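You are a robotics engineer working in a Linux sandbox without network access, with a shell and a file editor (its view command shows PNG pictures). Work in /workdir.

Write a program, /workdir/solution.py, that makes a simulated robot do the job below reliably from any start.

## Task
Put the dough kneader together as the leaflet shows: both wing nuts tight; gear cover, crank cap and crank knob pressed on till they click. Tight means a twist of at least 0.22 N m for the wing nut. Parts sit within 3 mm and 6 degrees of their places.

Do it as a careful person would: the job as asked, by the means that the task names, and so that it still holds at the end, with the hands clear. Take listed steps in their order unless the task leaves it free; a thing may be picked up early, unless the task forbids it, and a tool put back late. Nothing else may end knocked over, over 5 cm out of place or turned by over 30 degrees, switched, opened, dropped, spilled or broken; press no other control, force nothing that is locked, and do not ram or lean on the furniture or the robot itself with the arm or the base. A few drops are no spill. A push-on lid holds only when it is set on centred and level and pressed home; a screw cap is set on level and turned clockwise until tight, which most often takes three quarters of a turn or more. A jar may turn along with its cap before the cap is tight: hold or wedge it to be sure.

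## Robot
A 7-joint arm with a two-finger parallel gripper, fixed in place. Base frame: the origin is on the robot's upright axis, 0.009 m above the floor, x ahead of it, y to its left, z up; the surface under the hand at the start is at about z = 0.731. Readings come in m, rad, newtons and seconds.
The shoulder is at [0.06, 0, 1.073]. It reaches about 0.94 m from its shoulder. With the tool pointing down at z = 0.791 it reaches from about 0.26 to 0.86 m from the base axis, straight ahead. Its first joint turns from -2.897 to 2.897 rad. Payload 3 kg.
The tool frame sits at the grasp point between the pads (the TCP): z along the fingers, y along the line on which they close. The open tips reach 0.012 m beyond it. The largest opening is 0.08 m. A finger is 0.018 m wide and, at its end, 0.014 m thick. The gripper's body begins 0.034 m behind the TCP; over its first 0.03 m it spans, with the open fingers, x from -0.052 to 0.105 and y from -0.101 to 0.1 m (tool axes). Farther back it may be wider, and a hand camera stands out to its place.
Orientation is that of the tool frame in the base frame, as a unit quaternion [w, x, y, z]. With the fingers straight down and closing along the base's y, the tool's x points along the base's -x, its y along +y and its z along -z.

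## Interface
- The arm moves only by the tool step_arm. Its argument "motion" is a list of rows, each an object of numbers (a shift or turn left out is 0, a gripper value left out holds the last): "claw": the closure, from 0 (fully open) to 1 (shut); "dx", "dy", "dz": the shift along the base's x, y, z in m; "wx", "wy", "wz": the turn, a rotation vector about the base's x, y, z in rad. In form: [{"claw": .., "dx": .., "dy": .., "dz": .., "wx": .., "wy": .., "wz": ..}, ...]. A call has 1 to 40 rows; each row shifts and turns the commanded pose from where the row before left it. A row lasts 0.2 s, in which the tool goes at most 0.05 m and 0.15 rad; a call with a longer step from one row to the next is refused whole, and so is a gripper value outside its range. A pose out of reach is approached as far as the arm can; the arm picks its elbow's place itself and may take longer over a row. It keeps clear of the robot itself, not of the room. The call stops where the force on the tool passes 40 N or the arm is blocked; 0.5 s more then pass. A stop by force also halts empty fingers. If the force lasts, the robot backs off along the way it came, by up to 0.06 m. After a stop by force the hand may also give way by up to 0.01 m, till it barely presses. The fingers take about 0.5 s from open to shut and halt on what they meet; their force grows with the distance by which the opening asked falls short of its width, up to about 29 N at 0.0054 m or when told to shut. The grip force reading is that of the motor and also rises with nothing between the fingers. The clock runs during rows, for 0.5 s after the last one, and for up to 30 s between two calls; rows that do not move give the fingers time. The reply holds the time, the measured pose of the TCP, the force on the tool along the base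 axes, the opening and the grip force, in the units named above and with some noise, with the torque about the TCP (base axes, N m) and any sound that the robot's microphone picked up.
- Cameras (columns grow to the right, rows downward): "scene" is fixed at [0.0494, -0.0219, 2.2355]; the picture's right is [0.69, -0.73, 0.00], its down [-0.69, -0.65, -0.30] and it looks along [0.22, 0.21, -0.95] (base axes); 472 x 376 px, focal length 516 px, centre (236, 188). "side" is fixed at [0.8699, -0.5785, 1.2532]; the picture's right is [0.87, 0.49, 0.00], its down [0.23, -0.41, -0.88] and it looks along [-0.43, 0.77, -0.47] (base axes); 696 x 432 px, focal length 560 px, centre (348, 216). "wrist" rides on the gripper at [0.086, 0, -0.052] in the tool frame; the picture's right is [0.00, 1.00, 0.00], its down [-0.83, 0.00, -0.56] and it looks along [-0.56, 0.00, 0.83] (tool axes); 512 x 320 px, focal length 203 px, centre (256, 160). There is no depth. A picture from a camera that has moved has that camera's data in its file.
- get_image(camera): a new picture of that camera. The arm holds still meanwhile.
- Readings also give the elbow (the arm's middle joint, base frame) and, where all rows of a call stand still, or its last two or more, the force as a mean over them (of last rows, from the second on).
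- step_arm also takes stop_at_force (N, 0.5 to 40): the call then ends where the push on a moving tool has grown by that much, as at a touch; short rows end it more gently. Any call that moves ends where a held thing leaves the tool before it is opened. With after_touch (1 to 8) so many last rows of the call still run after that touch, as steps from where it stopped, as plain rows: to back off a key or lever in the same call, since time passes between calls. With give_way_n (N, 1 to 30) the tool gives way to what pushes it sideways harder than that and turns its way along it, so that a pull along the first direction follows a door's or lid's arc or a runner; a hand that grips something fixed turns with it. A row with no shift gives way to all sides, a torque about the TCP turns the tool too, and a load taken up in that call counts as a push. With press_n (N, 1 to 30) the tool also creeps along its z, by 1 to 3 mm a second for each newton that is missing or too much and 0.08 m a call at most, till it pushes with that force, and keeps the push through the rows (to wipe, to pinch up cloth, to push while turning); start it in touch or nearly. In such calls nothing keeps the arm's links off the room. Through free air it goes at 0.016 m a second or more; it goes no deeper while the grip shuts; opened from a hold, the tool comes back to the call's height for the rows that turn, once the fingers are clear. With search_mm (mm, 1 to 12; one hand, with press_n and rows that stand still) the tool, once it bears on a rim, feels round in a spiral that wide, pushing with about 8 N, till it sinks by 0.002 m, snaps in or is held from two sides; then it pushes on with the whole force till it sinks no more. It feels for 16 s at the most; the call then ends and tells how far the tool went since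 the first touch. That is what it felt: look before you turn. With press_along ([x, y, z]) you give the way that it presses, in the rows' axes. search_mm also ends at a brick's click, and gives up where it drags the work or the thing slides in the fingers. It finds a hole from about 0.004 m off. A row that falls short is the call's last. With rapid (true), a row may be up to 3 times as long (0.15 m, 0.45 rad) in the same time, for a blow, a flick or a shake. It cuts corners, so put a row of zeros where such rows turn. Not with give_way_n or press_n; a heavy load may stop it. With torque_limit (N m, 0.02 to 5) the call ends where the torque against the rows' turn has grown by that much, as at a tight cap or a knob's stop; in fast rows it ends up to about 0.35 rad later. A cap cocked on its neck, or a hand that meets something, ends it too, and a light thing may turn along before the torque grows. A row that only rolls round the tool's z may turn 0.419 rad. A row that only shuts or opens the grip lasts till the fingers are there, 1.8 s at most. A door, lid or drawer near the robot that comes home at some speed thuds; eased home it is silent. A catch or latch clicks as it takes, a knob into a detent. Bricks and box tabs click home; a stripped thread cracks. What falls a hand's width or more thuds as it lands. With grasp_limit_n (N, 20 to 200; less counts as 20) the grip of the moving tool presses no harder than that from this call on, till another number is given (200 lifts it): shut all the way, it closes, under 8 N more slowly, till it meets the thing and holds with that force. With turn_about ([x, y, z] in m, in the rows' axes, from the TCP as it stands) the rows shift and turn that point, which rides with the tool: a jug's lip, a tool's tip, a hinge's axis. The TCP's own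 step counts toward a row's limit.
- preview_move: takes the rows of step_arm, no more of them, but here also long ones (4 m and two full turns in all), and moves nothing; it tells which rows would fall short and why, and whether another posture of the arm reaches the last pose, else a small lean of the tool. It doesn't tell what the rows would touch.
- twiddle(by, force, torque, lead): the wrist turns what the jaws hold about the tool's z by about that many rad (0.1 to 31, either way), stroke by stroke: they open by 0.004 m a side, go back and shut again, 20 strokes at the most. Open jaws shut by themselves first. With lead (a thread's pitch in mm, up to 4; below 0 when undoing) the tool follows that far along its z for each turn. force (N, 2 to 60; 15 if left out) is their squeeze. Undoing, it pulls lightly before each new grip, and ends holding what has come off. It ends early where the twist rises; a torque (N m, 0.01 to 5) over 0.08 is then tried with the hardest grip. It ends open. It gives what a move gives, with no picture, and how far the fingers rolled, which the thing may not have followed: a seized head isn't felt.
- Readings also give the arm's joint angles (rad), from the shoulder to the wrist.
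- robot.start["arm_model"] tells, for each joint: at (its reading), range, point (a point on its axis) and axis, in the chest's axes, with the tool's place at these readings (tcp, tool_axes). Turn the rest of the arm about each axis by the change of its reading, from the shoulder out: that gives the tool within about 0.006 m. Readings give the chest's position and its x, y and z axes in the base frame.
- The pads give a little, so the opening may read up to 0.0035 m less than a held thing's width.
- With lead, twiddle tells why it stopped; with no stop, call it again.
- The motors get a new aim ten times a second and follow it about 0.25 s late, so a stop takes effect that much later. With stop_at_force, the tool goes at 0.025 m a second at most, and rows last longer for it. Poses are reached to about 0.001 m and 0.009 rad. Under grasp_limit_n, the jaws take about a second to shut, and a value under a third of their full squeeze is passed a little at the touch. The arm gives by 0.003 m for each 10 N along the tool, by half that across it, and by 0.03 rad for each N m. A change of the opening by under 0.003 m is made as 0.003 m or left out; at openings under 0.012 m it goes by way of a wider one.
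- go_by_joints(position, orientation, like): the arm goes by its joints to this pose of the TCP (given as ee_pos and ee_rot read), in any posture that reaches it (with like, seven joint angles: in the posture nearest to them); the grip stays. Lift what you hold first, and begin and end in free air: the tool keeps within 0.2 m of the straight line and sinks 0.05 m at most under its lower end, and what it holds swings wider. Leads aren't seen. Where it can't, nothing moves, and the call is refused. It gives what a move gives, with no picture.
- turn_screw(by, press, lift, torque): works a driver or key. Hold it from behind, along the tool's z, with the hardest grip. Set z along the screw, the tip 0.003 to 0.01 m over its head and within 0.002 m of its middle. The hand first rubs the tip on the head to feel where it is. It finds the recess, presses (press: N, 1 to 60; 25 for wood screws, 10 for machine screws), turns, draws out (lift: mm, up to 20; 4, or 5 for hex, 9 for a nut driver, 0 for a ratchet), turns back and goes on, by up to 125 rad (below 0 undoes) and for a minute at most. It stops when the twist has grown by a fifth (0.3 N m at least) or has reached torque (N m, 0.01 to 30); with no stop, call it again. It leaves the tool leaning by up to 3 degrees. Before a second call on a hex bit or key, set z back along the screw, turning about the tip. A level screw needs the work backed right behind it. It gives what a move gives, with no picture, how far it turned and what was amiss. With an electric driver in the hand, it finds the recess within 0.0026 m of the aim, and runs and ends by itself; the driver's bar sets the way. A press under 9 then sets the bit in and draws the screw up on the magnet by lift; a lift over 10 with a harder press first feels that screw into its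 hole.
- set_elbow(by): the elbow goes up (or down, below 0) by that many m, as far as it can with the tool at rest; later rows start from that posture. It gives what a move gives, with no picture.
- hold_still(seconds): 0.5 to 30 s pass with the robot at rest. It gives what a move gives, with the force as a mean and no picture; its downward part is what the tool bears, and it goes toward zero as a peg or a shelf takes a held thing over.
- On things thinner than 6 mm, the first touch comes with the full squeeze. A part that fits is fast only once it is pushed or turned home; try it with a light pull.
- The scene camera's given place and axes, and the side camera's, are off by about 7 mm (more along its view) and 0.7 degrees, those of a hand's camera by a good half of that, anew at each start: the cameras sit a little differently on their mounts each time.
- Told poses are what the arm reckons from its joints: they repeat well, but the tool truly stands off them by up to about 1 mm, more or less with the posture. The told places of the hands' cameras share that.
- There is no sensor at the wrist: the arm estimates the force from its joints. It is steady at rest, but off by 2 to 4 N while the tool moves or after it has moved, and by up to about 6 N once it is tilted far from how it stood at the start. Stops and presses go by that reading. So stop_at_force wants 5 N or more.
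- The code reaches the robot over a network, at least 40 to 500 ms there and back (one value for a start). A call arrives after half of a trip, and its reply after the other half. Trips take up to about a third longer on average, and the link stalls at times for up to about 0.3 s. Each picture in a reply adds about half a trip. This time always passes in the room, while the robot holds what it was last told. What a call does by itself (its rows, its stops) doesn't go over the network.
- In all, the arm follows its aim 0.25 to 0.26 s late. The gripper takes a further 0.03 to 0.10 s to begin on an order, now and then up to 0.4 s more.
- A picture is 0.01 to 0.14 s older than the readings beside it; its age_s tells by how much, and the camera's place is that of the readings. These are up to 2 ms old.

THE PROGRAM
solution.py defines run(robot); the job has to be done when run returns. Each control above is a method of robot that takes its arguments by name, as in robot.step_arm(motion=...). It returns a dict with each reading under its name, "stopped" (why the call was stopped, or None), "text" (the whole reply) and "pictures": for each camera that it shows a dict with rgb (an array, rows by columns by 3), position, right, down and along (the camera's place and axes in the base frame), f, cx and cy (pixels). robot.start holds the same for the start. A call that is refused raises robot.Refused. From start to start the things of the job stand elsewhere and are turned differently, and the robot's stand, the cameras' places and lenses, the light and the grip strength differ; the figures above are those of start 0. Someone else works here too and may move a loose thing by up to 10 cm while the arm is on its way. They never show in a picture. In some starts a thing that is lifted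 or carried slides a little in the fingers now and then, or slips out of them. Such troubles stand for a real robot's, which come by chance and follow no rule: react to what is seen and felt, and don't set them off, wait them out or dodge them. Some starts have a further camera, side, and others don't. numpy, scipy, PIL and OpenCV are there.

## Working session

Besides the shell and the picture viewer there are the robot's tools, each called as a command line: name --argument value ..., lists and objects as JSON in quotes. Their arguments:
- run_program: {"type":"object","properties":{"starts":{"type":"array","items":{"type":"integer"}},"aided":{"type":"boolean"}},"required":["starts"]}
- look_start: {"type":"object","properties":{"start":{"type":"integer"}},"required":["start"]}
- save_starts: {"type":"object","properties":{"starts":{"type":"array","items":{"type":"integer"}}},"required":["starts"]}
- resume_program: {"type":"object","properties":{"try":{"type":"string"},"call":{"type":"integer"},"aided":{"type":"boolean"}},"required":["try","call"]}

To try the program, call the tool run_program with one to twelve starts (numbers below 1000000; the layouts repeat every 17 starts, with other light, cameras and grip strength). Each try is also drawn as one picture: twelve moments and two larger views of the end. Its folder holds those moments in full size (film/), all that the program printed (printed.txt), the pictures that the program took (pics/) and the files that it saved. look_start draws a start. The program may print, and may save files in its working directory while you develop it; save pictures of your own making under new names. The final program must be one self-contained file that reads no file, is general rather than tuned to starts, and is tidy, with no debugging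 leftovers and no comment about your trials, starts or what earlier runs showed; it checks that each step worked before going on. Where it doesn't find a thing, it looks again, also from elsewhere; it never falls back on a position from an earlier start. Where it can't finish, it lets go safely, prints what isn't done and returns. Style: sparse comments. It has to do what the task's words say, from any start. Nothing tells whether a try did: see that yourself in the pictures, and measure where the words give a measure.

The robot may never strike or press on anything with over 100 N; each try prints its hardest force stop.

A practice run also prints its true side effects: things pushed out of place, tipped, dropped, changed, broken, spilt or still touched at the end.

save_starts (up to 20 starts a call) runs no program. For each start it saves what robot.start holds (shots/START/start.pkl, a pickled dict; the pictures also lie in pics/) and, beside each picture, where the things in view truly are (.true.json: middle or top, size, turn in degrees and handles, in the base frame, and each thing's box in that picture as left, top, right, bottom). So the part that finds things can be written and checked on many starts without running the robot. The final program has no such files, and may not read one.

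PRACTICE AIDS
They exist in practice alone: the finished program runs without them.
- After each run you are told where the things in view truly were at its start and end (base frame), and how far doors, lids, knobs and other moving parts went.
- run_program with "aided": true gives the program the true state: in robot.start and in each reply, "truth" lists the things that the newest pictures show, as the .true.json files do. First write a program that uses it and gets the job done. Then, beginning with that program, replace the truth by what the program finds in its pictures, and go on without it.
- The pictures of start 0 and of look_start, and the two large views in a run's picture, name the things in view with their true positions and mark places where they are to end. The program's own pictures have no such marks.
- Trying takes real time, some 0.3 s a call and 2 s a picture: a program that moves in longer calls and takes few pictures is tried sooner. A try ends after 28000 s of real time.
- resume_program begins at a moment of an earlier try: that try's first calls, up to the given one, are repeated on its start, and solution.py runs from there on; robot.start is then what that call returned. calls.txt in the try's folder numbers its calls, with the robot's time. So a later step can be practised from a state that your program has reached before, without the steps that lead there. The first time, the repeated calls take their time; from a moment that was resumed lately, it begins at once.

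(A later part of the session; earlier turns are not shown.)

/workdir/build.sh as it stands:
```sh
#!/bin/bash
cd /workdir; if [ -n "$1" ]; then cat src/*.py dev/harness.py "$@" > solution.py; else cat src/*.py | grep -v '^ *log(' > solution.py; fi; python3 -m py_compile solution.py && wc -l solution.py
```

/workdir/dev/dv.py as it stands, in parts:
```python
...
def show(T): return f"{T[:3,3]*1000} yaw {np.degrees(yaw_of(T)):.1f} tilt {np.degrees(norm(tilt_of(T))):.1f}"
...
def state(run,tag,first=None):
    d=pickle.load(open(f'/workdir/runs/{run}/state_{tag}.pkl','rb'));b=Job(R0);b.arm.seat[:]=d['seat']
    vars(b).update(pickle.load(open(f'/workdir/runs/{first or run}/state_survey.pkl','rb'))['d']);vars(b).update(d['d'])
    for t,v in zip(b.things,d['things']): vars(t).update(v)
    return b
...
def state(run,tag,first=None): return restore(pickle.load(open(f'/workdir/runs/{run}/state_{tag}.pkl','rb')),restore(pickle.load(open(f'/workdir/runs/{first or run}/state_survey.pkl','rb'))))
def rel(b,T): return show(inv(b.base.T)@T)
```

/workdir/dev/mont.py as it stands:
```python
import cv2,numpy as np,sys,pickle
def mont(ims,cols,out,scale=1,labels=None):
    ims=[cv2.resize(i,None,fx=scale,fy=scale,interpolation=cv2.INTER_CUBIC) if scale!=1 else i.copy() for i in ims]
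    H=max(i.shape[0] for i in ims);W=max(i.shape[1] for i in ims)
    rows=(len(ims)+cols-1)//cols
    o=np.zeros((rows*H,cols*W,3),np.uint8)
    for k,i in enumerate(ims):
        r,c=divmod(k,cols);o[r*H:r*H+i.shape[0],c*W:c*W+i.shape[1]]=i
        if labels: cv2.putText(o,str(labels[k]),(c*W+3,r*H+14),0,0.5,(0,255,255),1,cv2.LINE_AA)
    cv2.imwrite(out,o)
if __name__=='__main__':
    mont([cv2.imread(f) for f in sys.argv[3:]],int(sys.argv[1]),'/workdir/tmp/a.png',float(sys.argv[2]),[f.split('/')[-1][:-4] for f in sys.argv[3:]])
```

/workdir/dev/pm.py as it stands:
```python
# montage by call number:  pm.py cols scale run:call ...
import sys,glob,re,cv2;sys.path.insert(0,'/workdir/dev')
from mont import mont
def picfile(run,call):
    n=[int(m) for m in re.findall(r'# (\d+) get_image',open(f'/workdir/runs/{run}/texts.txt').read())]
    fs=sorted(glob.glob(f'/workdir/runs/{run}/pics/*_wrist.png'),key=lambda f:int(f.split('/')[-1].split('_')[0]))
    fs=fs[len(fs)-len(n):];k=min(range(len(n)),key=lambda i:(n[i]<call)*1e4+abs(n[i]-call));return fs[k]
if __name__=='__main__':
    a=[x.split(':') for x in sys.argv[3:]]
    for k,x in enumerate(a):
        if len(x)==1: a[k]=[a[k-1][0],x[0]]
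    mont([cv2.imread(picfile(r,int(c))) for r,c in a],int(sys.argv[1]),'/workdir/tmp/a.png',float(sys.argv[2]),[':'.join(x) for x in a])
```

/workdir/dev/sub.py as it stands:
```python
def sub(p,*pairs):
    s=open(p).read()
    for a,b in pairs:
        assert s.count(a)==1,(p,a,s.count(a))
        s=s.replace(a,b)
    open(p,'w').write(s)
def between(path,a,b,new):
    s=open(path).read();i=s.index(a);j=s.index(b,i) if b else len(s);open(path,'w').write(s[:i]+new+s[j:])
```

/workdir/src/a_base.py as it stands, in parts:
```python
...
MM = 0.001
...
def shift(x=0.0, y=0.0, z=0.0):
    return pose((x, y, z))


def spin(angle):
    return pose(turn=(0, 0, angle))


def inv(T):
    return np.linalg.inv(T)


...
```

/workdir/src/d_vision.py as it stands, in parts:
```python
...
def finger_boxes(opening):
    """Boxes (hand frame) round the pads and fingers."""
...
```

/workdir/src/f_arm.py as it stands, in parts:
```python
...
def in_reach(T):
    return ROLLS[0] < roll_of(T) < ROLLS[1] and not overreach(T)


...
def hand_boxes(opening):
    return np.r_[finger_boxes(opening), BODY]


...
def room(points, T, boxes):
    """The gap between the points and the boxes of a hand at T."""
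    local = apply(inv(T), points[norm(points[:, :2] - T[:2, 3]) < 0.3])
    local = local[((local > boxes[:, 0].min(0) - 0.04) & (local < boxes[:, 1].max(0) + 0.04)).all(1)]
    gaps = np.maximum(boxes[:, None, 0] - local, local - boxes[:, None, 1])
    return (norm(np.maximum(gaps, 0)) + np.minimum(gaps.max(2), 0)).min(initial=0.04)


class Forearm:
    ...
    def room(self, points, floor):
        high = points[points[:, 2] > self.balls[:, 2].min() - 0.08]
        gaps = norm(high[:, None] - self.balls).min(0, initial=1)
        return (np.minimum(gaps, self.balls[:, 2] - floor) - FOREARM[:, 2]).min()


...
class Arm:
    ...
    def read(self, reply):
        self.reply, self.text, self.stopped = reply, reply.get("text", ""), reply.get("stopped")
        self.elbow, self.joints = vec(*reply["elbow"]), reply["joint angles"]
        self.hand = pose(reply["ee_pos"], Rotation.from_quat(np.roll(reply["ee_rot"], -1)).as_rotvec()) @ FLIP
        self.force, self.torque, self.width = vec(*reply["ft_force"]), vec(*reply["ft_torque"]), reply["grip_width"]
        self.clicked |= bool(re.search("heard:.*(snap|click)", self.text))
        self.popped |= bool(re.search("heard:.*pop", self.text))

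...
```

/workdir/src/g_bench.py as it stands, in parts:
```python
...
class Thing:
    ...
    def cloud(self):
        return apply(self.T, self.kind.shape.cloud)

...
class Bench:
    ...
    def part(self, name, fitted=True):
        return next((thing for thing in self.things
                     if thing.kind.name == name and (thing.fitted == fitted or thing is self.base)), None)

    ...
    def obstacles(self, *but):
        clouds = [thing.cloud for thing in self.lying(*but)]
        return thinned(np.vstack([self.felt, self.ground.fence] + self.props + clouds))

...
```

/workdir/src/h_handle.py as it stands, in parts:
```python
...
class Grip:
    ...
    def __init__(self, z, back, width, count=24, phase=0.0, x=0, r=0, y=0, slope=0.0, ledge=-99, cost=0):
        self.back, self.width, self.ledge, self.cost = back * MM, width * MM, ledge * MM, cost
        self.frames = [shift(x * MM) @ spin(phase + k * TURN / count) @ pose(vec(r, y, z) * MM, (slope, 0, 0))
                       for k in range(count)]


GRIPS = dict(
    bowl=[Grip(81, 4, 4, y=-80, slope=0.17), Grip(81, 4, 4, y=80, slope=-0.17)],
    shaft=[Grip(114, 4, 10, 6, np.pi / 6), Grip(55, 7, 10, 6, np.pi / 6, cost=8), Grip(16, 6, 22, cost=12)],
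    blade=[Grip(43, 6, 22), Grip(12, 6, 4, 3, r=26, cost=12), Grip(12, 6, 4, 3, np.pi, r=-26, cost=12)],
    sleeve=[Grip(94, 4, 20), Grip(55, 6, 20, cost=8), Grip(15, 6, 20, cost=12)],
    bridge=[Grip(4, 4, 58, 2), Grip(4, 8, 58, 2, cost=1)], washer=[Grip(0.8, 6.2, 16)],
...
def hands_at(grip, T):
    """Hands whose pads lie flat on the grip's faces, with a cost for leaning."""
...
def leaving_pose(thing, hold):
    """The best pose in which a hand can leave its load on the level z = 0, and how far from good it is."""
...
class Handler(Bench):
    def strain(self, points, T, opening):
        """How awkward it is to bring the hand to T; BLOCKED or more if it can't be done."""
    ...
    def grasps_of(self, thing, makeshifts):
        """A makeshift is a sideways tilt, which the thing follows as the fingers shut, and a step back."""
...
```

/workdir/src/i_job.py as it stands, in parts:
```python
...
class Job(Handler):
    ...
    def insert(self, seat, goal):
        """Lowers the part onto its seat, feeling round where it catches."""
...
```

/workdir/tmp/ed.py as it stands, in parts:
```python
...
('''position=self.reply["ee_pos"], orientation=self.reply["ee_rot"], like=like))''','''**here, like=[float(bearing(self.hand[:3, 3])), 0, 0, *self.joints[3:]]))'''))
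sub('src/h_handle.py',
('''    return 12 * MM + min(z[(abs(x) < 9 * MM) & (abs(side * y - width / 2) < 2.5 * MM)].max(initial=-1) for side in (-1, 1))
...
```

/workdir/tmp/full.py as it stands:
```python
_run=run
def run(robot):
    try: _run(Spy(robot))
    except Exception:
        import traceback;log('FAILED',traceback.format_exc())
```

```bash
cd /workdir; awk '/STEP 2 sleeve/{f=1} f' runs/033_start8/log.txt | cut -c1-170 | head -70; echo; awk '/STEP 0 sleeve/{f=1} f' runs/033_start4/log.txt | cut -c1-200 | head -24
```

```text
STEP 2 sleeve
  closeup sleeve [ 0.29  0.04 -0.35] yaw 17.3 tilt [0. 0.] 1.08
  grasp sleeve -1.9 [  0.  -0. -98.] yaw -79.9 tilt [0. 0.] cost 0.0 roll 0.13 lean 0 w 20 True
  in place sleeve [-0.01  0.14 -0.08] yaw 0.0 tilt [0. 0.] 1.15
  closed 10.0 0.0191 [3.3 0.4 0.5] [0.09 0.18 0.28] yaw -0.0 tilt [0. 0.]
   track [ 0.12 -0.15  0.65] yaw 0.0 tilt [ 0.2 -0.4] [0.9  0.9  0.9  0.67 0.71 0.9 ] 0.0191
TROUBLE DROP 
  searched sleeve [('[-138.29 -211.29   18.16] yaw 177.3 tilt [ 4.3 93.1]', '0.75'), ('[-150.36 -212.67   10.3 ] yaw 40.1 tilt [0.7 7. ]', '0.71'), ('[-158.14   56.89    
  closeup sleeve [-2.53 -1.44  3.95] yaw -7.3 tilt [1.1 2.7] 0.19
  rescan sleeve [ -58.89 -207.73   21.42] yaw -1.1 tilt [ -1.8 -90. ] 0.23 [0.19 0.12 0.23]
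  closeup sleeve [ 9.77 -1.32 -2.4 ] yaw -0.4 tilt [-1.8 -7.5] 0.22
  rescan sleeve [-142.39 -207.35    6.96] yaw 39.5 tilt [4.2 0.1] 0.22 [0.22 0.16 0.14]
  closeup sleeve [-0.09 -1.74 -0.07] yaw -0.0 tilt [-1.  0.] 0.75
  rescan sleeve [-156.42   57.13    8.63] yaw 94.1 tilt [89.8  6.5] 0.75 [0.75 0.19 0.75]
  grasp sleeve 300.0 None False
TROUBLE the sleeve can't be reached out of reach, approached as far as the arm can: row 1
  closeup sleeve [ 0.19 -0.03 -0.15] yaw 0.0 tilt [-0.1 -0. ] 0.75
  rescan sleeve [-156.4    57.27    8.81] yaw 94.1 tilt [89.8  6.4] 0.77 [0.75 0.25 0.77]
  grasp sleeve 69.9 [ 91.79   0.   -26.31] yaw 0.0 tilt [  0.  -82.1] cost 22.8 roll -0.26 lean 8 w 20 False
   tight [ 9.11  0.   64.84] yaw 0.0 tilt [0. 0.]
  in place sleeve [ 0.38  0.63 -0.02] yaw -0.0 tilt [ 0. -0.] 1.04
  blocked [-0.01 -0.1  10.71] yaw -0.2 tilt [-0.4  0.1] stopped in row 6: the force on the tool changed by as much as was asked; the commanded pose now lies on the row's 
TROUBLE something is in the way of the fingers 
  closeup sleeve [-0.52  0.16  0.12] yaw -0.0 tilt [ 0. -0.] 0.75
  rescan sleeve [-156.55   57.15    8.29] yaw 94.1 tilt [89.8  6.4] 0.75 [0.75 0.26 0.75]
  grasp sleeve 300.0 None False
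TROUBLE the sleeve can't be reached 
  closeup sleeve [ 0.39  0.2  -0.21] yaw -0.0 tilt [-0.  0.] 0.76
  rescan sleeve [-149.33  -47.4     8.68] yaw -85.9 tilt [-89.8  -6.4] 0.76 [0.76 0.22 0.76]
  grasp sleeve 300.0 None False
TROUBLE the sleeve can't be reached 
  closeup sleeve [ 0.26  0.34 -0.17] yaw 0.0 tilt [0. 0.] 0.78
  rescan sleeve [-148.97  -47.55    8.94] yaw -85.9 tilt [-89.8  -6.4] 0.78 [0.78 0.25 0.78]
  grasp sleeve 300.0 None False
TROUBLE the sleeve can't be reached 
  closeup sleeve [-0.43 -0.13  0.16] yaw -0.0 tilt [ 0. -0.] 0.76
  rescan sleeve [-149.12  -47.4     8.54] yaw -85.9 tilt [-89.8  -6.4] 0.76 [0.76 0.25 0.76]
  grasp sleeve 300.0 None False
TROUBLE the sleeve can't be reached 
TROUBLE FATAL gave up
TROUBLE x 
== state 2 call 266 pic 100 t 659.4 cpu 154 MB 263 09:18:24
STEP 3 dripper
  closeup dripper [ 0.27 -0.22 -0.82] yaw 1.6 tilt [ 0. -0.] 1.03
  grasp dripper -2.7 [ -0.    0.  -46.5] yaw -52.2 tilt [0. 0.] cost 0.0 roll 0.37 lean 0 w 35 True
  in place dripper [-0.24  0.03  0.02] yaw -0.0 tilt [ 0. -0.] 1.07
  closed 10.0 0.0336 [3.1 1.1 2.3] [-0.14  0.08  0.11] yaw -0.1 tilt [-0.1 -0.1]
   track [0.19 0.   0.17] yaw 0.0 tilt [-0.1 -0.3] [0.94 0.94 0.94 0.2  0.94 0.94] 0.0336
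TROUBLE DROP 
  searched dripper [('[178.86 -89.15  28.11] yaw -27.5 tilt [-46.5 -93.9]', '0.70'), ('[178.88 -89.2   28.19] yaw -24.7 tilt [-46.8 -94.1]', '0.70')]
  closeup dripper [-0.  -0.1  0.3] yaw 0.1 tilt [-0.4 -0. ] 0.75
  rescan dripper [178.56 -89.11  28.04] yaw -27.9 tilt [-47.2 -93.6] 0.75 [0.75 0.3  0.75 0.4  0.34]
  grasp dripper 46.5 [34.76 -0.    6.85] yaw -1.1 tilt [   0.  -113.8] cost 0.0 roll -1.74 lean 8 w 35 False
  in place dripper [0.58 0.03 0.06] yaw -0.0 tilt [0. 0.] 1.14
  closed 10.0 0.0345 [0.7 0.8 0.4] [ 0.02 -0.3   0.1 ] yaw -0.1 tilt [0.  0.4]
   track [0.11 0.13 0.08] yaw 0.0 tilt [0.  0.3] [0.92 0.92 0.92 0.23 0.92 0.92] 0.0345
  spot [-533.03 -116.06    3.64] yaw -111.7 tilt [-50.   18.8] 7.6 hand lean 60
   tight [-24.61   0.    14.12] yaw -0.0 tilt [ 0. -0.]
  closeup dripper [ 0.42  1.72 -1.07] yaw -1.8 tilt [-2.4 -0. ] 0.95
  rescan dripper [-531.7  -116.92    2.57] yaw -113.5 tilt [-48.   20.9] 0.95 [0.95 0.33 0.39 0.95 0.31]
  grasp dripper -0.3 [ -7.64   0.   -45.72] yaw -165.0 tilt [ 0.  11.6] cost 0.8 roll -1.54 lean 41 w 35 True
   tight [-14.36  -4.69  17.11] yaw 0.0 tilt [0. 0.]
  in place dripper [-0.23  0.01  0.06] yaw 0.0 tilt [0. 0.] 1.15
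  closed 10.0 0.0333 [ 1.5  0.7 -0.8] [ 0.15 -0.05 -0.4 ] yaw -0.1 tilt [-0.2  0.1]
   track [-0.01  0.13 -0.07] yaw -0.0 tilt [ 0.9 -1.3] [0.91 0.91 0.91 0.21 0.91 0.91] 0.0333
TROUBLE none: RECOVERED in 104 s [ -6.8    0.84 -45.55] yaw -164.9 tilt [ 0.9 10.3]
  spot [-544.12 -107.93    3.18] yaw -125.8 tilt [-33.1  41.8] 7.1 hand lean 43
   tight [-5.68  0.    6.09] yaw -0.0 tilt [0. 0.]
  closeup dripper [ 1.2  -0.58 -2.17] yaw -3.4 tilt [-4.5  1.4] 0.93
  rescan dripper [-545.93 -108.73    3.  ] yaw -147.7 tilt [-28.   44.3] 0.93 [0.93 0.29 0.37 0.93 0.35]

STEP 0 sleeve
  closeup sleeve [ 0.71 -0.68 -0.74] yaw 14.7 tilt [0. 0.] 1.07
  grasp sleeve -2.0 [  0.   0. -98.] yaw -54.1 tilt [ 0. -0.] cost 0.0 roll 0.50 lean 0 w 20 True
  in place sleeve [ 0.2   0.12 -0.03] yaw -0.0 tilt [ 0. -0.] 1.22
  closed 10.0 0.02 [-0.5 -0.1  0.3] [ 0.07  0.26 -0.3 ] yaw -0.0 tilt [-0.1 -0.1]
   track [-0.03  0.04  0.17] yaw -0.0 tilt [ 0.  -0.2] [0.91 0.91 0.91 0.65 0.91 0.91] 0.02
   SOUND 83 heard: thud
TROUBLE DROP heard: thud
  searched sleeve [('[-53.44  -2.64  33.95] yaw -32.9 tilt [-22.  -91.5]', '0.76'), ('[-53.43  -2.63  33.87] yaw -29.5 tilt [-21.9 -91.3]', '0.76'), ('[-182.96 -229.77   -1.74] yaw 59.6 tilt [ 0.  -1.
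  closeup sleeve [ 0.57  0.63 -0.46] yaw -0.0 tilt [0. 0.] 0.76
  rescan sleeve [-154.77   22.2    27.83] yaw 162.5 tilt [20.3 84. ] 0.76 [0.76 0.25 0.76]
  grasp sleeve 24.2 [ 39.86   0.   -43.9 ] yaw -3.9 tilt [  0.  -46.4] cost 8.0 roll 1.29 lean 40 w 20 True
   tight [6.06 0.   7.22] yaw 0.0 tilt [0. 0.]
  in place sleeve [ 0.68 -0.5  -0.03] yaw 0.0 tilt [ 0. -0.] 1.05
  blocked [1.72 0.06 8.25] yaw -0.1 tilt [-0.1  0.2] stopped in row 14: the force on the tool passed its limit at 42 N (the readings are from after the stop); the commanded pose is now the measured on
TROUBLE something is in the way of the fingers 
  closeup sleeve [ 0.45  0.19 -0.15] yaw 0.0 tilt [0. 0.] 0.76
  rescan sleeve [-154.97   22.09   28.31] yaw 162.5 tilt [20.3 84. ] 0.76 [0.76 0.25 0.76]
  grasp sleeve 23.6 [-59.93   0.   -74.32] yaw 161.1 tilt [ 0.  41.6] cost 9.3 roll -1.57 lean 44 w 20 True
   tight [-13.35   2.3   14.09] yaw 0.0 tilt [ 0. -0.]
  in place sleeve [ 0.48 -0.55 -0.06] yaw 0.0 tilt [0. 0.] 1.10
  closed 17.0 0.0192 [9.2 4.5 1.5] [-0.29  3.53  1.31] yaw -0.3 tilt [ 0.9 -0. ]
   track [0.04 0.44 1.56] yaw 0.0 tilt [ 1.2 -1.3] [0.95 0.95 0.95 0.8  0.79 0.95] 0.0185
TROUBLE none: RECOVERED in 72 s [-57.89   2.   -75.31] yaw 161.5 tilt [ 1.  40.3]
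```

```bash
cd /workdir; cat tmp/g8.py; cat dev/harness.py; cat dev/dv.py; ls runs/033_start2 | head -20
```

```text
__name__='x';exec(open('/workdir/tmp/g7.py').read())
rng=np.random.default_rng(1)
for name in sys.argv[1].split():
    k=[s.name for s in STEPS].index(name);s=STEPS[k]
    for rest in KINDS[name].rests[1:] or KINDS[name].rests:
        out=[];t0=time.time()
        for trial in range(int(sys.argv[2])):
            b=fresh(int(rng.integers(17)))
            for p in STEPS[:k]: t=b.part(p.name,False);t.T,t.fitted=b.goals(p)[0][0],True
            t=b.part(name,False);home=t.middle;tree=cKDTree(b.obstacles(t)[:,:2])
            for _ in range(999):
                f=rng.uniform(0,.8);p=home*(1-f)+f*b.base.middle+rng.normal(0,.04,3)
                t.T=standing(p,rng.uniform(0,7))@rest;t.T=b.grounded(t);q=apply(inv(b.base.T),t.cloud)
                if tree.query(t.cloud[:,:2])[0].min()>1*MM and np.ptp(b.ground.floor(t.cloud))==0 and q[:,1].min()>-.2 and (abs(q[:,:2])/(.14,.085)).max(1).min()>1: break
            r='';where=rel(b,t.T)
            for _ in range(6):
                g,d=b.choose_grasp(t,goals_of(b,s),b.obstacles(t))
                if g is None:
                    try: b.drag(t);r+='d';continue
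                    except Trouble: r+='X'+where[:22];break
                if d: r+='D%.0f'%np.degrees(norm(tilt_of(g.hold)));break
                X=down(b,t,g,b.obstacles(t),0);r+='s%.0f/%.0f,'%(np.degrees(norm(tilt_of(X))),1000*(apply(X,t.kind.shape.cloud)[:,2].min()-t.cloud[:,2].min()))
            else: r+='LOOP'+where[:22]
            out.append(r)
            if len(sys.argv)>3 and re.search(sys.argv[3],r): print(where,*[l[:130] for l in L[-8:]],sep='\n   ');sys.exit()
        print(name,'%.0f'%np.degrees(norm(tilt_of(rest))),' '.join(out),'%.0fs'%((time.time()-t0)/len(out)),flush=True)


# ======== development harness
import pickle as _pk, time as _tm, re as _re, os as _os, resource as _rs
np.set_printoptions(precision=2,suppress=True,linewidth=200)
_LOG=open('log.txt','w')
def log(*a): print(*a,file=_LOG,flush=True)
def show(T): return f"{T[:3,3]*1000} yaw {np.degrees(yaw_of(T)):.1f} tilt {np.degrees(tilt_of(T)[:2]).round(1)}"
def extra(a): return ' | '.join(l for l in a.text.split('\n') if l.split(':')[0] not in ('t','ee_pos','ee_rot','ft_force','mean force','ft_torque','grip_width','grasp_force','joint angles','elbow','chest position','chest axes','stops so far') and not l.startswith('joints allow'))
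class Spy:
    def __init__(s,robot,n=0): s._r=robot;s.start=robot.start;s.Refused=robot.Refused;s.n=n;s.p=0;s.f=open('texts.txt','w')
    def __getattr__(s,name):
        fn=getattr(s._r,name)
        def call(**kw):
            o=fn(**kw);s.n+=1;s.p+=name=='get_image'
            print('#',s.n,name,{k:(len(v) if k=='motion' else v) for k,v in kw.items()},'\n',o.get('text'),file=s.f,flush=True)
            for l in o.get('text','').split('\n'):
                if 'sound' in l or 'heard' in l: log('   SOUND',s.n,l)
            return o
        return call
def save_state(b,tag):
    n=b.arm.robot.n
    d={k:v for k,v in vars(b).items() if k in ('table','stations','props')}
    _pk.dump(dict(**(dict(ground=vars(b.ground)) if tag=='survey' else {}),n=n,d=d,seat=b.arm.seat,aim=b.arm.aim,things=[{k:v for k,v in vars(t).items() if k!='kind'} for t in b.things]),open(f'state_{tag}.pkl','wb'))
    log('== state',tag,'call',n,'pic',b.arm.robot.p,'t',b.arm.reply['t'],'cpu %.0f'%_tm.process_time(),'MB',_rs.getrusage(0).ru_maxrss//1024,_tm.strftime('%H:%M:%S'))
def load_state(robot,run,tag,first=None):
    d=_pk.load(open(f'/workdir/runs/{run}/state_{tag}.pkl','rb'));b=Job(Spy(robot,d['n']));b.arm.seat[:]=d['seat'];b.arm.aim=d['aim']
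    b.ground=Ground(np.eye(4));vars(b.ground).update(_pk.load(open(f'/workdir/runs/{first or run}/state_survey.pkl','rb'))['ground']);vars(b).update(d['d'])
    for t,v in zip(b.things,d['things']): vars(t).update(v)
    return b
def steps(b,first=0,last=99):
    for k in range(first,min(last+1,len(STEPS))):
        log('STEP',k,STEPS[k].name);b.mount(*STEPS[k:k+2]);save_state(b,k)
import os;os.environ['OMP_NUM_THREADS']='1';os.environ['OPENBLAS_NUM_THREADS']='1'
import sys,glob,pickle,time;sys.path.insert(0,'/workdir/dev')
from mont import mont
for f in sorted(glob.glob('/workdir/src/*.py')): exec(compile(open(f).read(),f,'exec'))
np.set_printoptions(precision=2,suppress=True,linewidth=200)
def show(T): return f"{T[:3,3]*1000} yaw {np.degrees(yaw_of(T)):.1f} tilt {np.degrees(norm(tilt_of(T))):.1f}"
def over(shape,T,v,size=380,pad=1.15,draw=True,focus=None):
    uv=v.project(apply(T,shape.cloud if focus is None else focus));c=(uv.min(0)+uv.max(0))/2;h=max((uv.max(0)-uv.min(0)).max()/2*pad,8);k=size/2/h
    M=np.array([[-k,0,size/2+k*c[0]],[0,-k,size/2+k*c[1]]])
    im=cv2.warpAffine(v.rgb[:,:,::-1].copy(),M,(size,size),flags=cv2.INTER_CUBIC)
    if draw:
        o=Outline(shape,T,v)
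        for p in v.project(apply(T,o.points)):
            q=M@[*p,1];cv2.circle(im,(int(q[0]*16),int(q[1]*16)),12,(255,0,255),-1,cv2.LINE_AA,4)
    return im
def truthT(t): return standing(vec(*t['centre'][:2],t['foot_top_z'][0]),np.radians(t['yaw']))
STARTS=[0,1,2,3,4,5,6,7,8,9,10,11,12,13,15,16]
def load(st):
    S=pickle.load(open(glob.glob(f'/workdir/runs/00[67]_start{st}/shots.pkl')[0],'rb'));C=np.eye(4)
    V=[View(s['pic'],C,0.08) for s in S];T={t['name']:truthT(t) for t in S[0]['truth']}
    calibrate(C,SHAPES['bridge'],T['kneader bridge'],V[14:23])
    th={}
    for s in S:
        for t in s['truth']: th[(t['name'],round(t['centre'][0],2),round(t['centre'][1],2))]=t
    return V,T,list(th.values()),C
NAMES={'dough blade':'blade','post washer':'washer','steel pinion':'pinion','water dripper':'dripper','gear cover':'cover','brass bush':'bush','large gear':'gear','breaker rod':'rod','drive shaft':'shaft','pillar sleeve':'sleeve','kneader base':'base','kneader crank':'crank','kneader bowl':'bowl','kneader bridge':'bridge','wing nut':'nut','crank knob':'knob','crank cap':'cap'}
def truth_parts(th):
    out=[]
    for t in th:
        n=NAMES[t['name']];c=SHAPES[n].cloud;m=(c.min(0)+c.max(0))/2;T=truthT(t)@shift(-m[0],-m[1])
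        if not any(a==n and norm(T[:3,3]-b[:3,3])<.01 for a,b,_ in out): out.append((n,T,t))
    return out
import json
cv2.setNumThreads(1)
def pic(f):
    j=json.load(open(f[:-4]+'.json'));j['rgb']=cv2.imread(f)[:,:,::-1];return j
def pics(run): return sorted(glob.glob(f'/workdir/runs/{run}/pics/*_wrist.png'),key=lambda f:int(f.split('/')[-1].split('_')[0]))
from pm import picfile
def log(*a): print(*a)
class R0: start=dict(ee_pos=[.4,.2,1.05],ee_rot=[0,0,1,0],ft_force=[0,0,0],ft_torque=[0,0,0],grip_width=.08,elbow=[.06,0,2],**{'joint angles':[0]*7})
def state(run,tag,first=None):
    d=pickle.load(open(f'/workdir/runs/{run}/state_{tag}.pkl','rb'));b=Job(R0);b.arm.seat[:]=d['seat']
    vars(b).update(pickle.load(open(f'/workdir/runs/{first or run}/state_survey.pkl','rb'))['d']);vars(b).update(d['d'])
    for t,v in zip(b.things,d['things']): vars(t).update(v)
    return b
import re
def survey_views(run):
    C=np.eye(4);fs=[f for f in pics(run) if not f.endswith('/000_wrist.png')][:18];V=[View(pic(f),C,0.08) for f in fs]
    v=[float(x) for x in re.findall(r'-?\d+\.?\d*',open(f'/workdir/runs/{run}/log.txt').readline())]
    f=bearing(vec(*v[:3])/1000)-np.pi/2
    return V,calibrate(C,SHAPES['base'],standing(vec(*v[:3])/1000,f+wrap(np.radians(v[3])-f,np.pi)),V),C
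def restore(d,b=None):
    b=b or Job(R0);b.arm.seat[:]=d['seat'];vars(b).update(d['d'])
    if 'ground' in d: b.ground=Ground(np.eye(4));vars(b.ground).update(d['ground'])
    for t,v in zip(b.things,d['things']): vars(t).update(v)
    return b
def stock(st): return restore(pickle.load(open(f'/workdir/tmp/stock{st}.pkl','rb')))
def state(run,tag,first=None): return restore(pickle.load(open(f'/workdir/runs/{run}/state_{tag}.pkl','rb')),restore(pickle.load(open(f'/workdir/runs/{first or run}/state_survey.pkl','rb'))))
def rel(b,T): return show(inv(b.base.T)@T)
calls.txt
film
film.png
log.txt
pics
printed.txt
solution.py
state_-1.pkl
state_0.pkl
state_1.pkl
state_2.pkl
state_3.pkl
state_survey.pkl
texts.txt
```

```bash
cd /workdir; cat > tmp/h1.py <<'E'
exec(open('/workdir/dev/dv.py').read())
b=state('033_start2',3);t=b.part('crank',False);print(rel(b,t.T),t.set_downs)
print((t.cloud[:,2].min()-b.table)*1000, t.T[2,:3])
pts=b.obstacles(t)
for grip in GRIPS['crank']:
    hs=list(hands_at(grip,t.T));print(len(hs))
gs=list(b.grasps_of(t,[(0,0)]));print(len(gs))
for g in gs[:40]:
    print(show(g.hold),g.cost,room(pts,g.hand,finger_boxes(g.width)),b.strain(pts,g.hand,g.opening),leaving_pose(t,g.hold)[1])
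grip=GRIPS['crank'][2]
for at,cost in hands_at(grip,t.T):
    hand=at@shift(0,0,grip.back)
    print(show(inv(hand)@t.T),in_reach(hand),room(t.cloud,hand,hand_boxes(grip.width+5*MM)))
E
python3 tmp/h1.py; grep -n "def finger_boxes" -A12 src/*.py
```

```text
[117.35  94.98  10.18] yaw 145.3 tilt 92.4 1
-2.0733321145781636 [-0.07  1.   -0.04]
0
0
30
0
[23.62 -4.   22.16] yaw 131.0 tilt 90.0 False 0.0008624246236710043
[25.9 -4.  20. ] yaw 136.0 tilt 90.0 False 0.0019999999999999966
[27.98 -4.   17.65] yaw 141.0 tilt 90.0 False 0.0019999999999998855
[29.85 -4.   15.12] yaw 146.0 tilt 90.0 False 0.0019999999999998855
[32.36 -4.   10.77] yaw 154.0 tilt 90.0 False 0.0019999999999997745
[34.04 -4.    6.71] yaw 161.0 tilt 90.0 False 0.0019999999999998855
[35.22 -4.    2.48] yaw 168.0 tilt 90.0 False 0.0019999999999997745
[35.91 -4.   -2.5 ] yaw 176.0 tilt 90.0 False 0.0019999999999998855
[35.91 -4.   -7.52] yaw -176.0 tilt 90.0 False 0.0019999999999997745
[ 35.34  -4.   -11.88] yaw -169.0 tilt 90.0 False 0.0019999999999998855
[ 34.24  -4.   -16.13] yaw -162.0 tilt 90.0 False 0.0019999999999998855
[ 32.35  -4.   -20.79] yaw -154.0 tilt 90.0 False 0.0019999999999997745
[ 30.85  -4.   -23.55] yaw -149.0 tilt 90.0 False 0.0019999999999998855
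[ 29.12  -4.   -26.17] yaw -144.0 tilt 90.0 False 0.0019999999999998855
[ 27.16  -4.   -28.62] yaw -139.0 tilt 90.0 False 0.0019999999999998855
[23.62 -4.   22.16] yaw 131.0 tilt 90.0 False 0.0008624246236708377
[25.9 -4.  20. ] yaw 136.0 tilt 90.0 False 0.0019999999999998855
[27.98 -4.   17.65] yaw 141.0 tilt 90.0 False 0.0019999999999998855
[29.85 -4.   15.12] yaw 146.0 tilt 90.0 False 0.0019999999999998855
[32.36 -4.   10.77] yaw 154.0 tilt 90.0 False 0.0019999999999998855
[34.04 -4.    6.71] yaw 161.0 tilt 90.0 False 0.0019999999999998855
[35.22 -4.    2.48] yaw 168.0 tilt 90.0 False 0.0019999999999999966
[35.91 -4.   -2.5 ] yaw 176.0 tilt 90.0 False 0.0019999999999998855
[35.91 -4.   -7.52] yaw -176.0 tilt 90.0 False 0.0019999999999999966
[ 35.34  -4.   -11.88] yaw -169.0 tilt 90.0 False 0.0019999999999998855
[ 34.24  -4.   -16.13] yaw -162.0 tilt 90.0 False 0.0019999999999998855
[ 32.35  -4.   -20.79] yaw -154.0 tilt 90.0 False 0.0019999999999998855
[ 30.85  -4.   -23.55] yaw -149.0 tilt 90.0 False 0.0019999999999998855
[ 29.12  -4.   -26.17] yaw -144.0 tilt 90.0 False 0.0019999999999997745
[ 27.16  -4.   -28.62] yaw -139.0 tilt 90.0 False 0.0019999999999998855
src/d_vision.py:10:def finger_boxes(opening):
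src/d_vision.py-11-    """Boxes (hand frame) round the pads and fingers."""
src/d_vision.py-12-    half = opening / 2 / MM
src/d_vision.py-13-    one = [((-9.5, half - 0.5, -12), (9.5, half + 14.5, 9)), ((-10.5, half + 2, 9), (10.5, half + 21, 20)),
src/d_vision.py-14-           ((-11, half, 20), (11, half + 27, 45))]
src/d_vision.py-15-    other = [((a[0], -b[1], a[2]), (b[0], -a[1], b[2])) for a, b in one]
src/d_vision.py-16-    return np.array(one + other) * MM
src/d_vision.py-17-
src/d_vision.py-18-
src/d_vision.py-19-def sample(image, uv):
src/d_vision.py-20-    flat = uv.reshape(-1, 1, 2) if uv.ndim == 2 else uv
src/d_vision.py-21-    values = cv2.remap(image, flat.astype(np.float32), None, cv2.INTER_LINEAR)
src/d_vision.py-22-    return values[:, 0] if uv.ndim == 2 else values
```

```bash
cd /workdir; python3 - <<'E'
import sys;sys.path.insert(0,'dev')
from sub import sub
sub('src/h_handle.py',("""                       for k in range(count)]
""","""                       for k in range(count)]
        if abs(slope) > 1:
            self.frames += [frame @ spin(np.pi) for frame in self.frames]
"""))
E
sed -i 's/^grip=GRIPS.*/sys.exit()/' tmp/h1.py; python3 tmp/h1.py | tail -32; timeout 500 python3 tmp/g8.py "crank cover" 6
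```

```text
60
30
[-19.67   3.85 -31.12] yaw 41.0 tilt 90.0 10.106476019926678 0.018163511105316003 2.2599408840552293 1.8655692522760912
[-21.77   3.85 -28.97] yaw 36.0 tilt 90.0 10.352516364478344 0.0184541589624326 1.4944007951793212 1.8655712463183822
[-23.72   3.84 -26.59] yaw 31.0 tilt 90.0 10.473017226454804 0.01837383451797981 0.9503524622822764 1.8688333505233832
[-25.5    3.84 -24.  ] yaw 26.0 tilt 90.0 10.467061521535122 0.01829638579572686 0.805803992149323 1.878976385952843
[-27.9    3.85 -19.45] yaw 18.0 tilt 90.0 10.194976245610974 0.01817155466669074 0.8175151943365836 1.9056687224607822
[-29.48   3.86 -15.09] yaw 11.0 tilt 90.0 9.69571093298774 0.018032199571871795 0.8377954033453092 1.9066454908383972
[-35.4    3.85 -11.14] yaw 4.0 tilt 90.0 10.350849007053327 0.017658967263597985 0.8229727071928088 1.909962571651564
[-35.91   3.9   -4.9 ] yaw -4.0 tilt 90.0 7.844990522176384 0.01625352711250744 1.0704298792928257 1.94323801526126
[-35.72   3.85  -1.14] yaw -12.0 tilt 90.0 10.350849007053107 0.015931190812745088 1.122163254222987 1.9182189503074758
[-39.9    3.86   3.5 ] yaw -19.0 tilt 90.0 9.69571093298774 0.01608606767052274 1.7925987282096063 1.9121068600593663
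[-38.7    3.85   7.46] yaw -26.0 tilt 90.0 10.194976245611194 0.015585339320644548 22.225471288217328 1.9065482922268469
[-36.71   3.84  11.91] yaw -34.0 tilt 90.0 10.467061521534902 0.014660702536380167 116.49695071927124 1.905668722460782
[-35.11   3.84  14.61] yaw -39.0 tilt 90.0 10.47301722645458 0.013205024495948561 146.57538178100205 1.8910943844643384
[-33.25   3.85  17.2 ] yaw -44.0 tilt 90.0 10.352516364478344 0.011829774006108322 197.71566352767823 1.8803003160378042
[-31.12   3.85  19.67] yaw -49.0 tilt 90.0 10.106476019926678 0.010170444477653534 200.0 1.8735187548829668
[-19.67   3.85 -31.12] yaw 41.0 tilt 90.0 10.106476019926678 0.01816351110531592 2.25994088405524 1.8655692522760912
[-21.77   3.85 -28.97] yaw 36.0 tilt 90.0 10.35251636447879 0.018454158962432795 1.4944007951792655 1.8655712463183822
[-23.72   3.84 -26.59] yaw 31.0 tilt 90.0 10.473017226454582 0.018373834517979564 0.9503524622822944 1.8688333505233836
[-25.5    3.84 -24.  ] yaw 26.0 tilt 90.0 10.467061521535568 0.018296385795726754 0.805803992149319 1.8789763859528419
[-27.9    3.85 -19.45] yaw 18.0 tilt 90.0 10.194976245611196 0.01817155466669074 0.817515194336584 1.9056687224607818
[-29.48   3.86 -15.09] yaw 11.0 tilt 90.0 9.695710932987964 0.01803219957187155 0.8377954033453194 1.906645490838397
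[-35.4    3.85 -11.14] yaw 4.0 tilt 90.0 10.350849007053107 0.017658967263597943 0.8229727071927997 1.9099625716515645
[-35.91   3.9   -4.9 ] yaw -4.0 tilt 90.0 7.844990522176385 0.016253527112507386 1.0704298792928273 1.9432380152612598
[-35.72   3.85  -1.14] yaw -12.0 tilt 90.0 10.350849007053107 0.015931190812745157 1.1221632542229645 1.918218950307476
[-39.9    3.86   3.5 ] yaw -19.0 tilt 90.0 9.695710932987964 0.01608606767052293 1.7925987282095788 1.9121068600593667
[-38.7    3.85   7.46] yaw -26.0 tilt 90.0 10.194976245611196 0.015585339320644655 22.22547128822113 1.9065482922268464
[-36.71   3.84  11.91] yaw -34.0 tilt 90.0 10.467061521535124 0.014660702536380226 116.49695071927069 1.9056687224607818
[-35.11   3.84  14.61] yaw -39.0 tilt 90.0 10.473017226454582 0.013205024495948358 146.57538178100205 1.8910943844643382
[-33.25   3.85  17.2 ] yaw -44.0 tilt 90.0 10.352516364479012 0.011829774006108284 197.7156635276777 1.8803003160378038
[-31.12   3.85  19.67] yaw -49.0 tilt 90.0 10.106476019926678 0.010170444477653515 200.0 1.873518754882967
crank 101 s101/0,s56/5,s56/5,s56/5,s56/5,s56/5,LOOP[232.85  35.41  21.36] s101/0,s56/1,s56/0,s56/0,s56/0,s56/0,LOOP[195.51   5.32  21.36] s101/0,s62/2,s61/0,s61/0,s61/0,s61/0,LOOP[  46.59 -154.04   13. s101/0,s56/0,s56/0,s56/0,s56/0,s56/0,LOOP[  92.74 -116.31   13. s101/0,s56/13,s56/5,s56/5,s56/5,s56/5,LOOP[226.49 -81.67  21.25] s101/0,s31/11,D0 12s
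crank 101 s101/0,s18/8,D0 s101/0,s56/0,s56/0,s56/0,s56/0,s56/0,LOOP[256.96 130.07  21.37] ds101/0,s22/7,D0 s101/0,s56/5,s56/5,s56/5,s56/5,s56/5,LOOP[223.25 -99.52  21.58] s101/0,s56/13,s56/5,s56/5,s56/5,s56/5,LOOP[ 145.03 -103.42   13. s101/0,s24/5,D0 10s
crank 167 s100/0,s7/1,D0 s102/0,s7/1,D0 s100/1,s4/4,D0 s100/0,s7/1,D0 s100/1,s4/4,D0 s100/0,s7/1,D0 5s
crank 162 s100/0,s7/1,D0 s100/0,s7/1,D0 s104/0,s4/4,D0 s101/0,s7/1,D0 s101/0,s7/1,D0 ds101/0,s11/7,D0 6s
cover 90 s90/-0,s0/0,D0 s33/22,D0 s90/0,s38/9,D0 s90/-0,s38/9,D0 s90/0,s33/22,D0 s38/9,D0 5s
cover 90 s0/5,D0 s9/2,D0 s5/2,D0 s23/4,D0 s0/0,D0 s5/2,D0 2s
cover 180 s89/0,s0/0,D0 s90/2,s5/3,D0 s90/0,s0/0,D0 dds89/2,s12/4,D0 s89/0,s0/0,D0 s89/0,s0/0,D0 9s
cover 90 s0/0,D0 s0/5,D0 s10/6,D0 s21/5,D0 s19/2,D0 s26/2,D0 2s
cover 90 s38/9,D0 s33/22,D0 s33/22,D0 s90/0,s0/0,D0 s33/22,D0 s38/9,D0 3s
```

```bash
cd /workdir; ./build.sh tmp/full.py; cp -r src bak/src_034
```

```text
2112 solution.py
```

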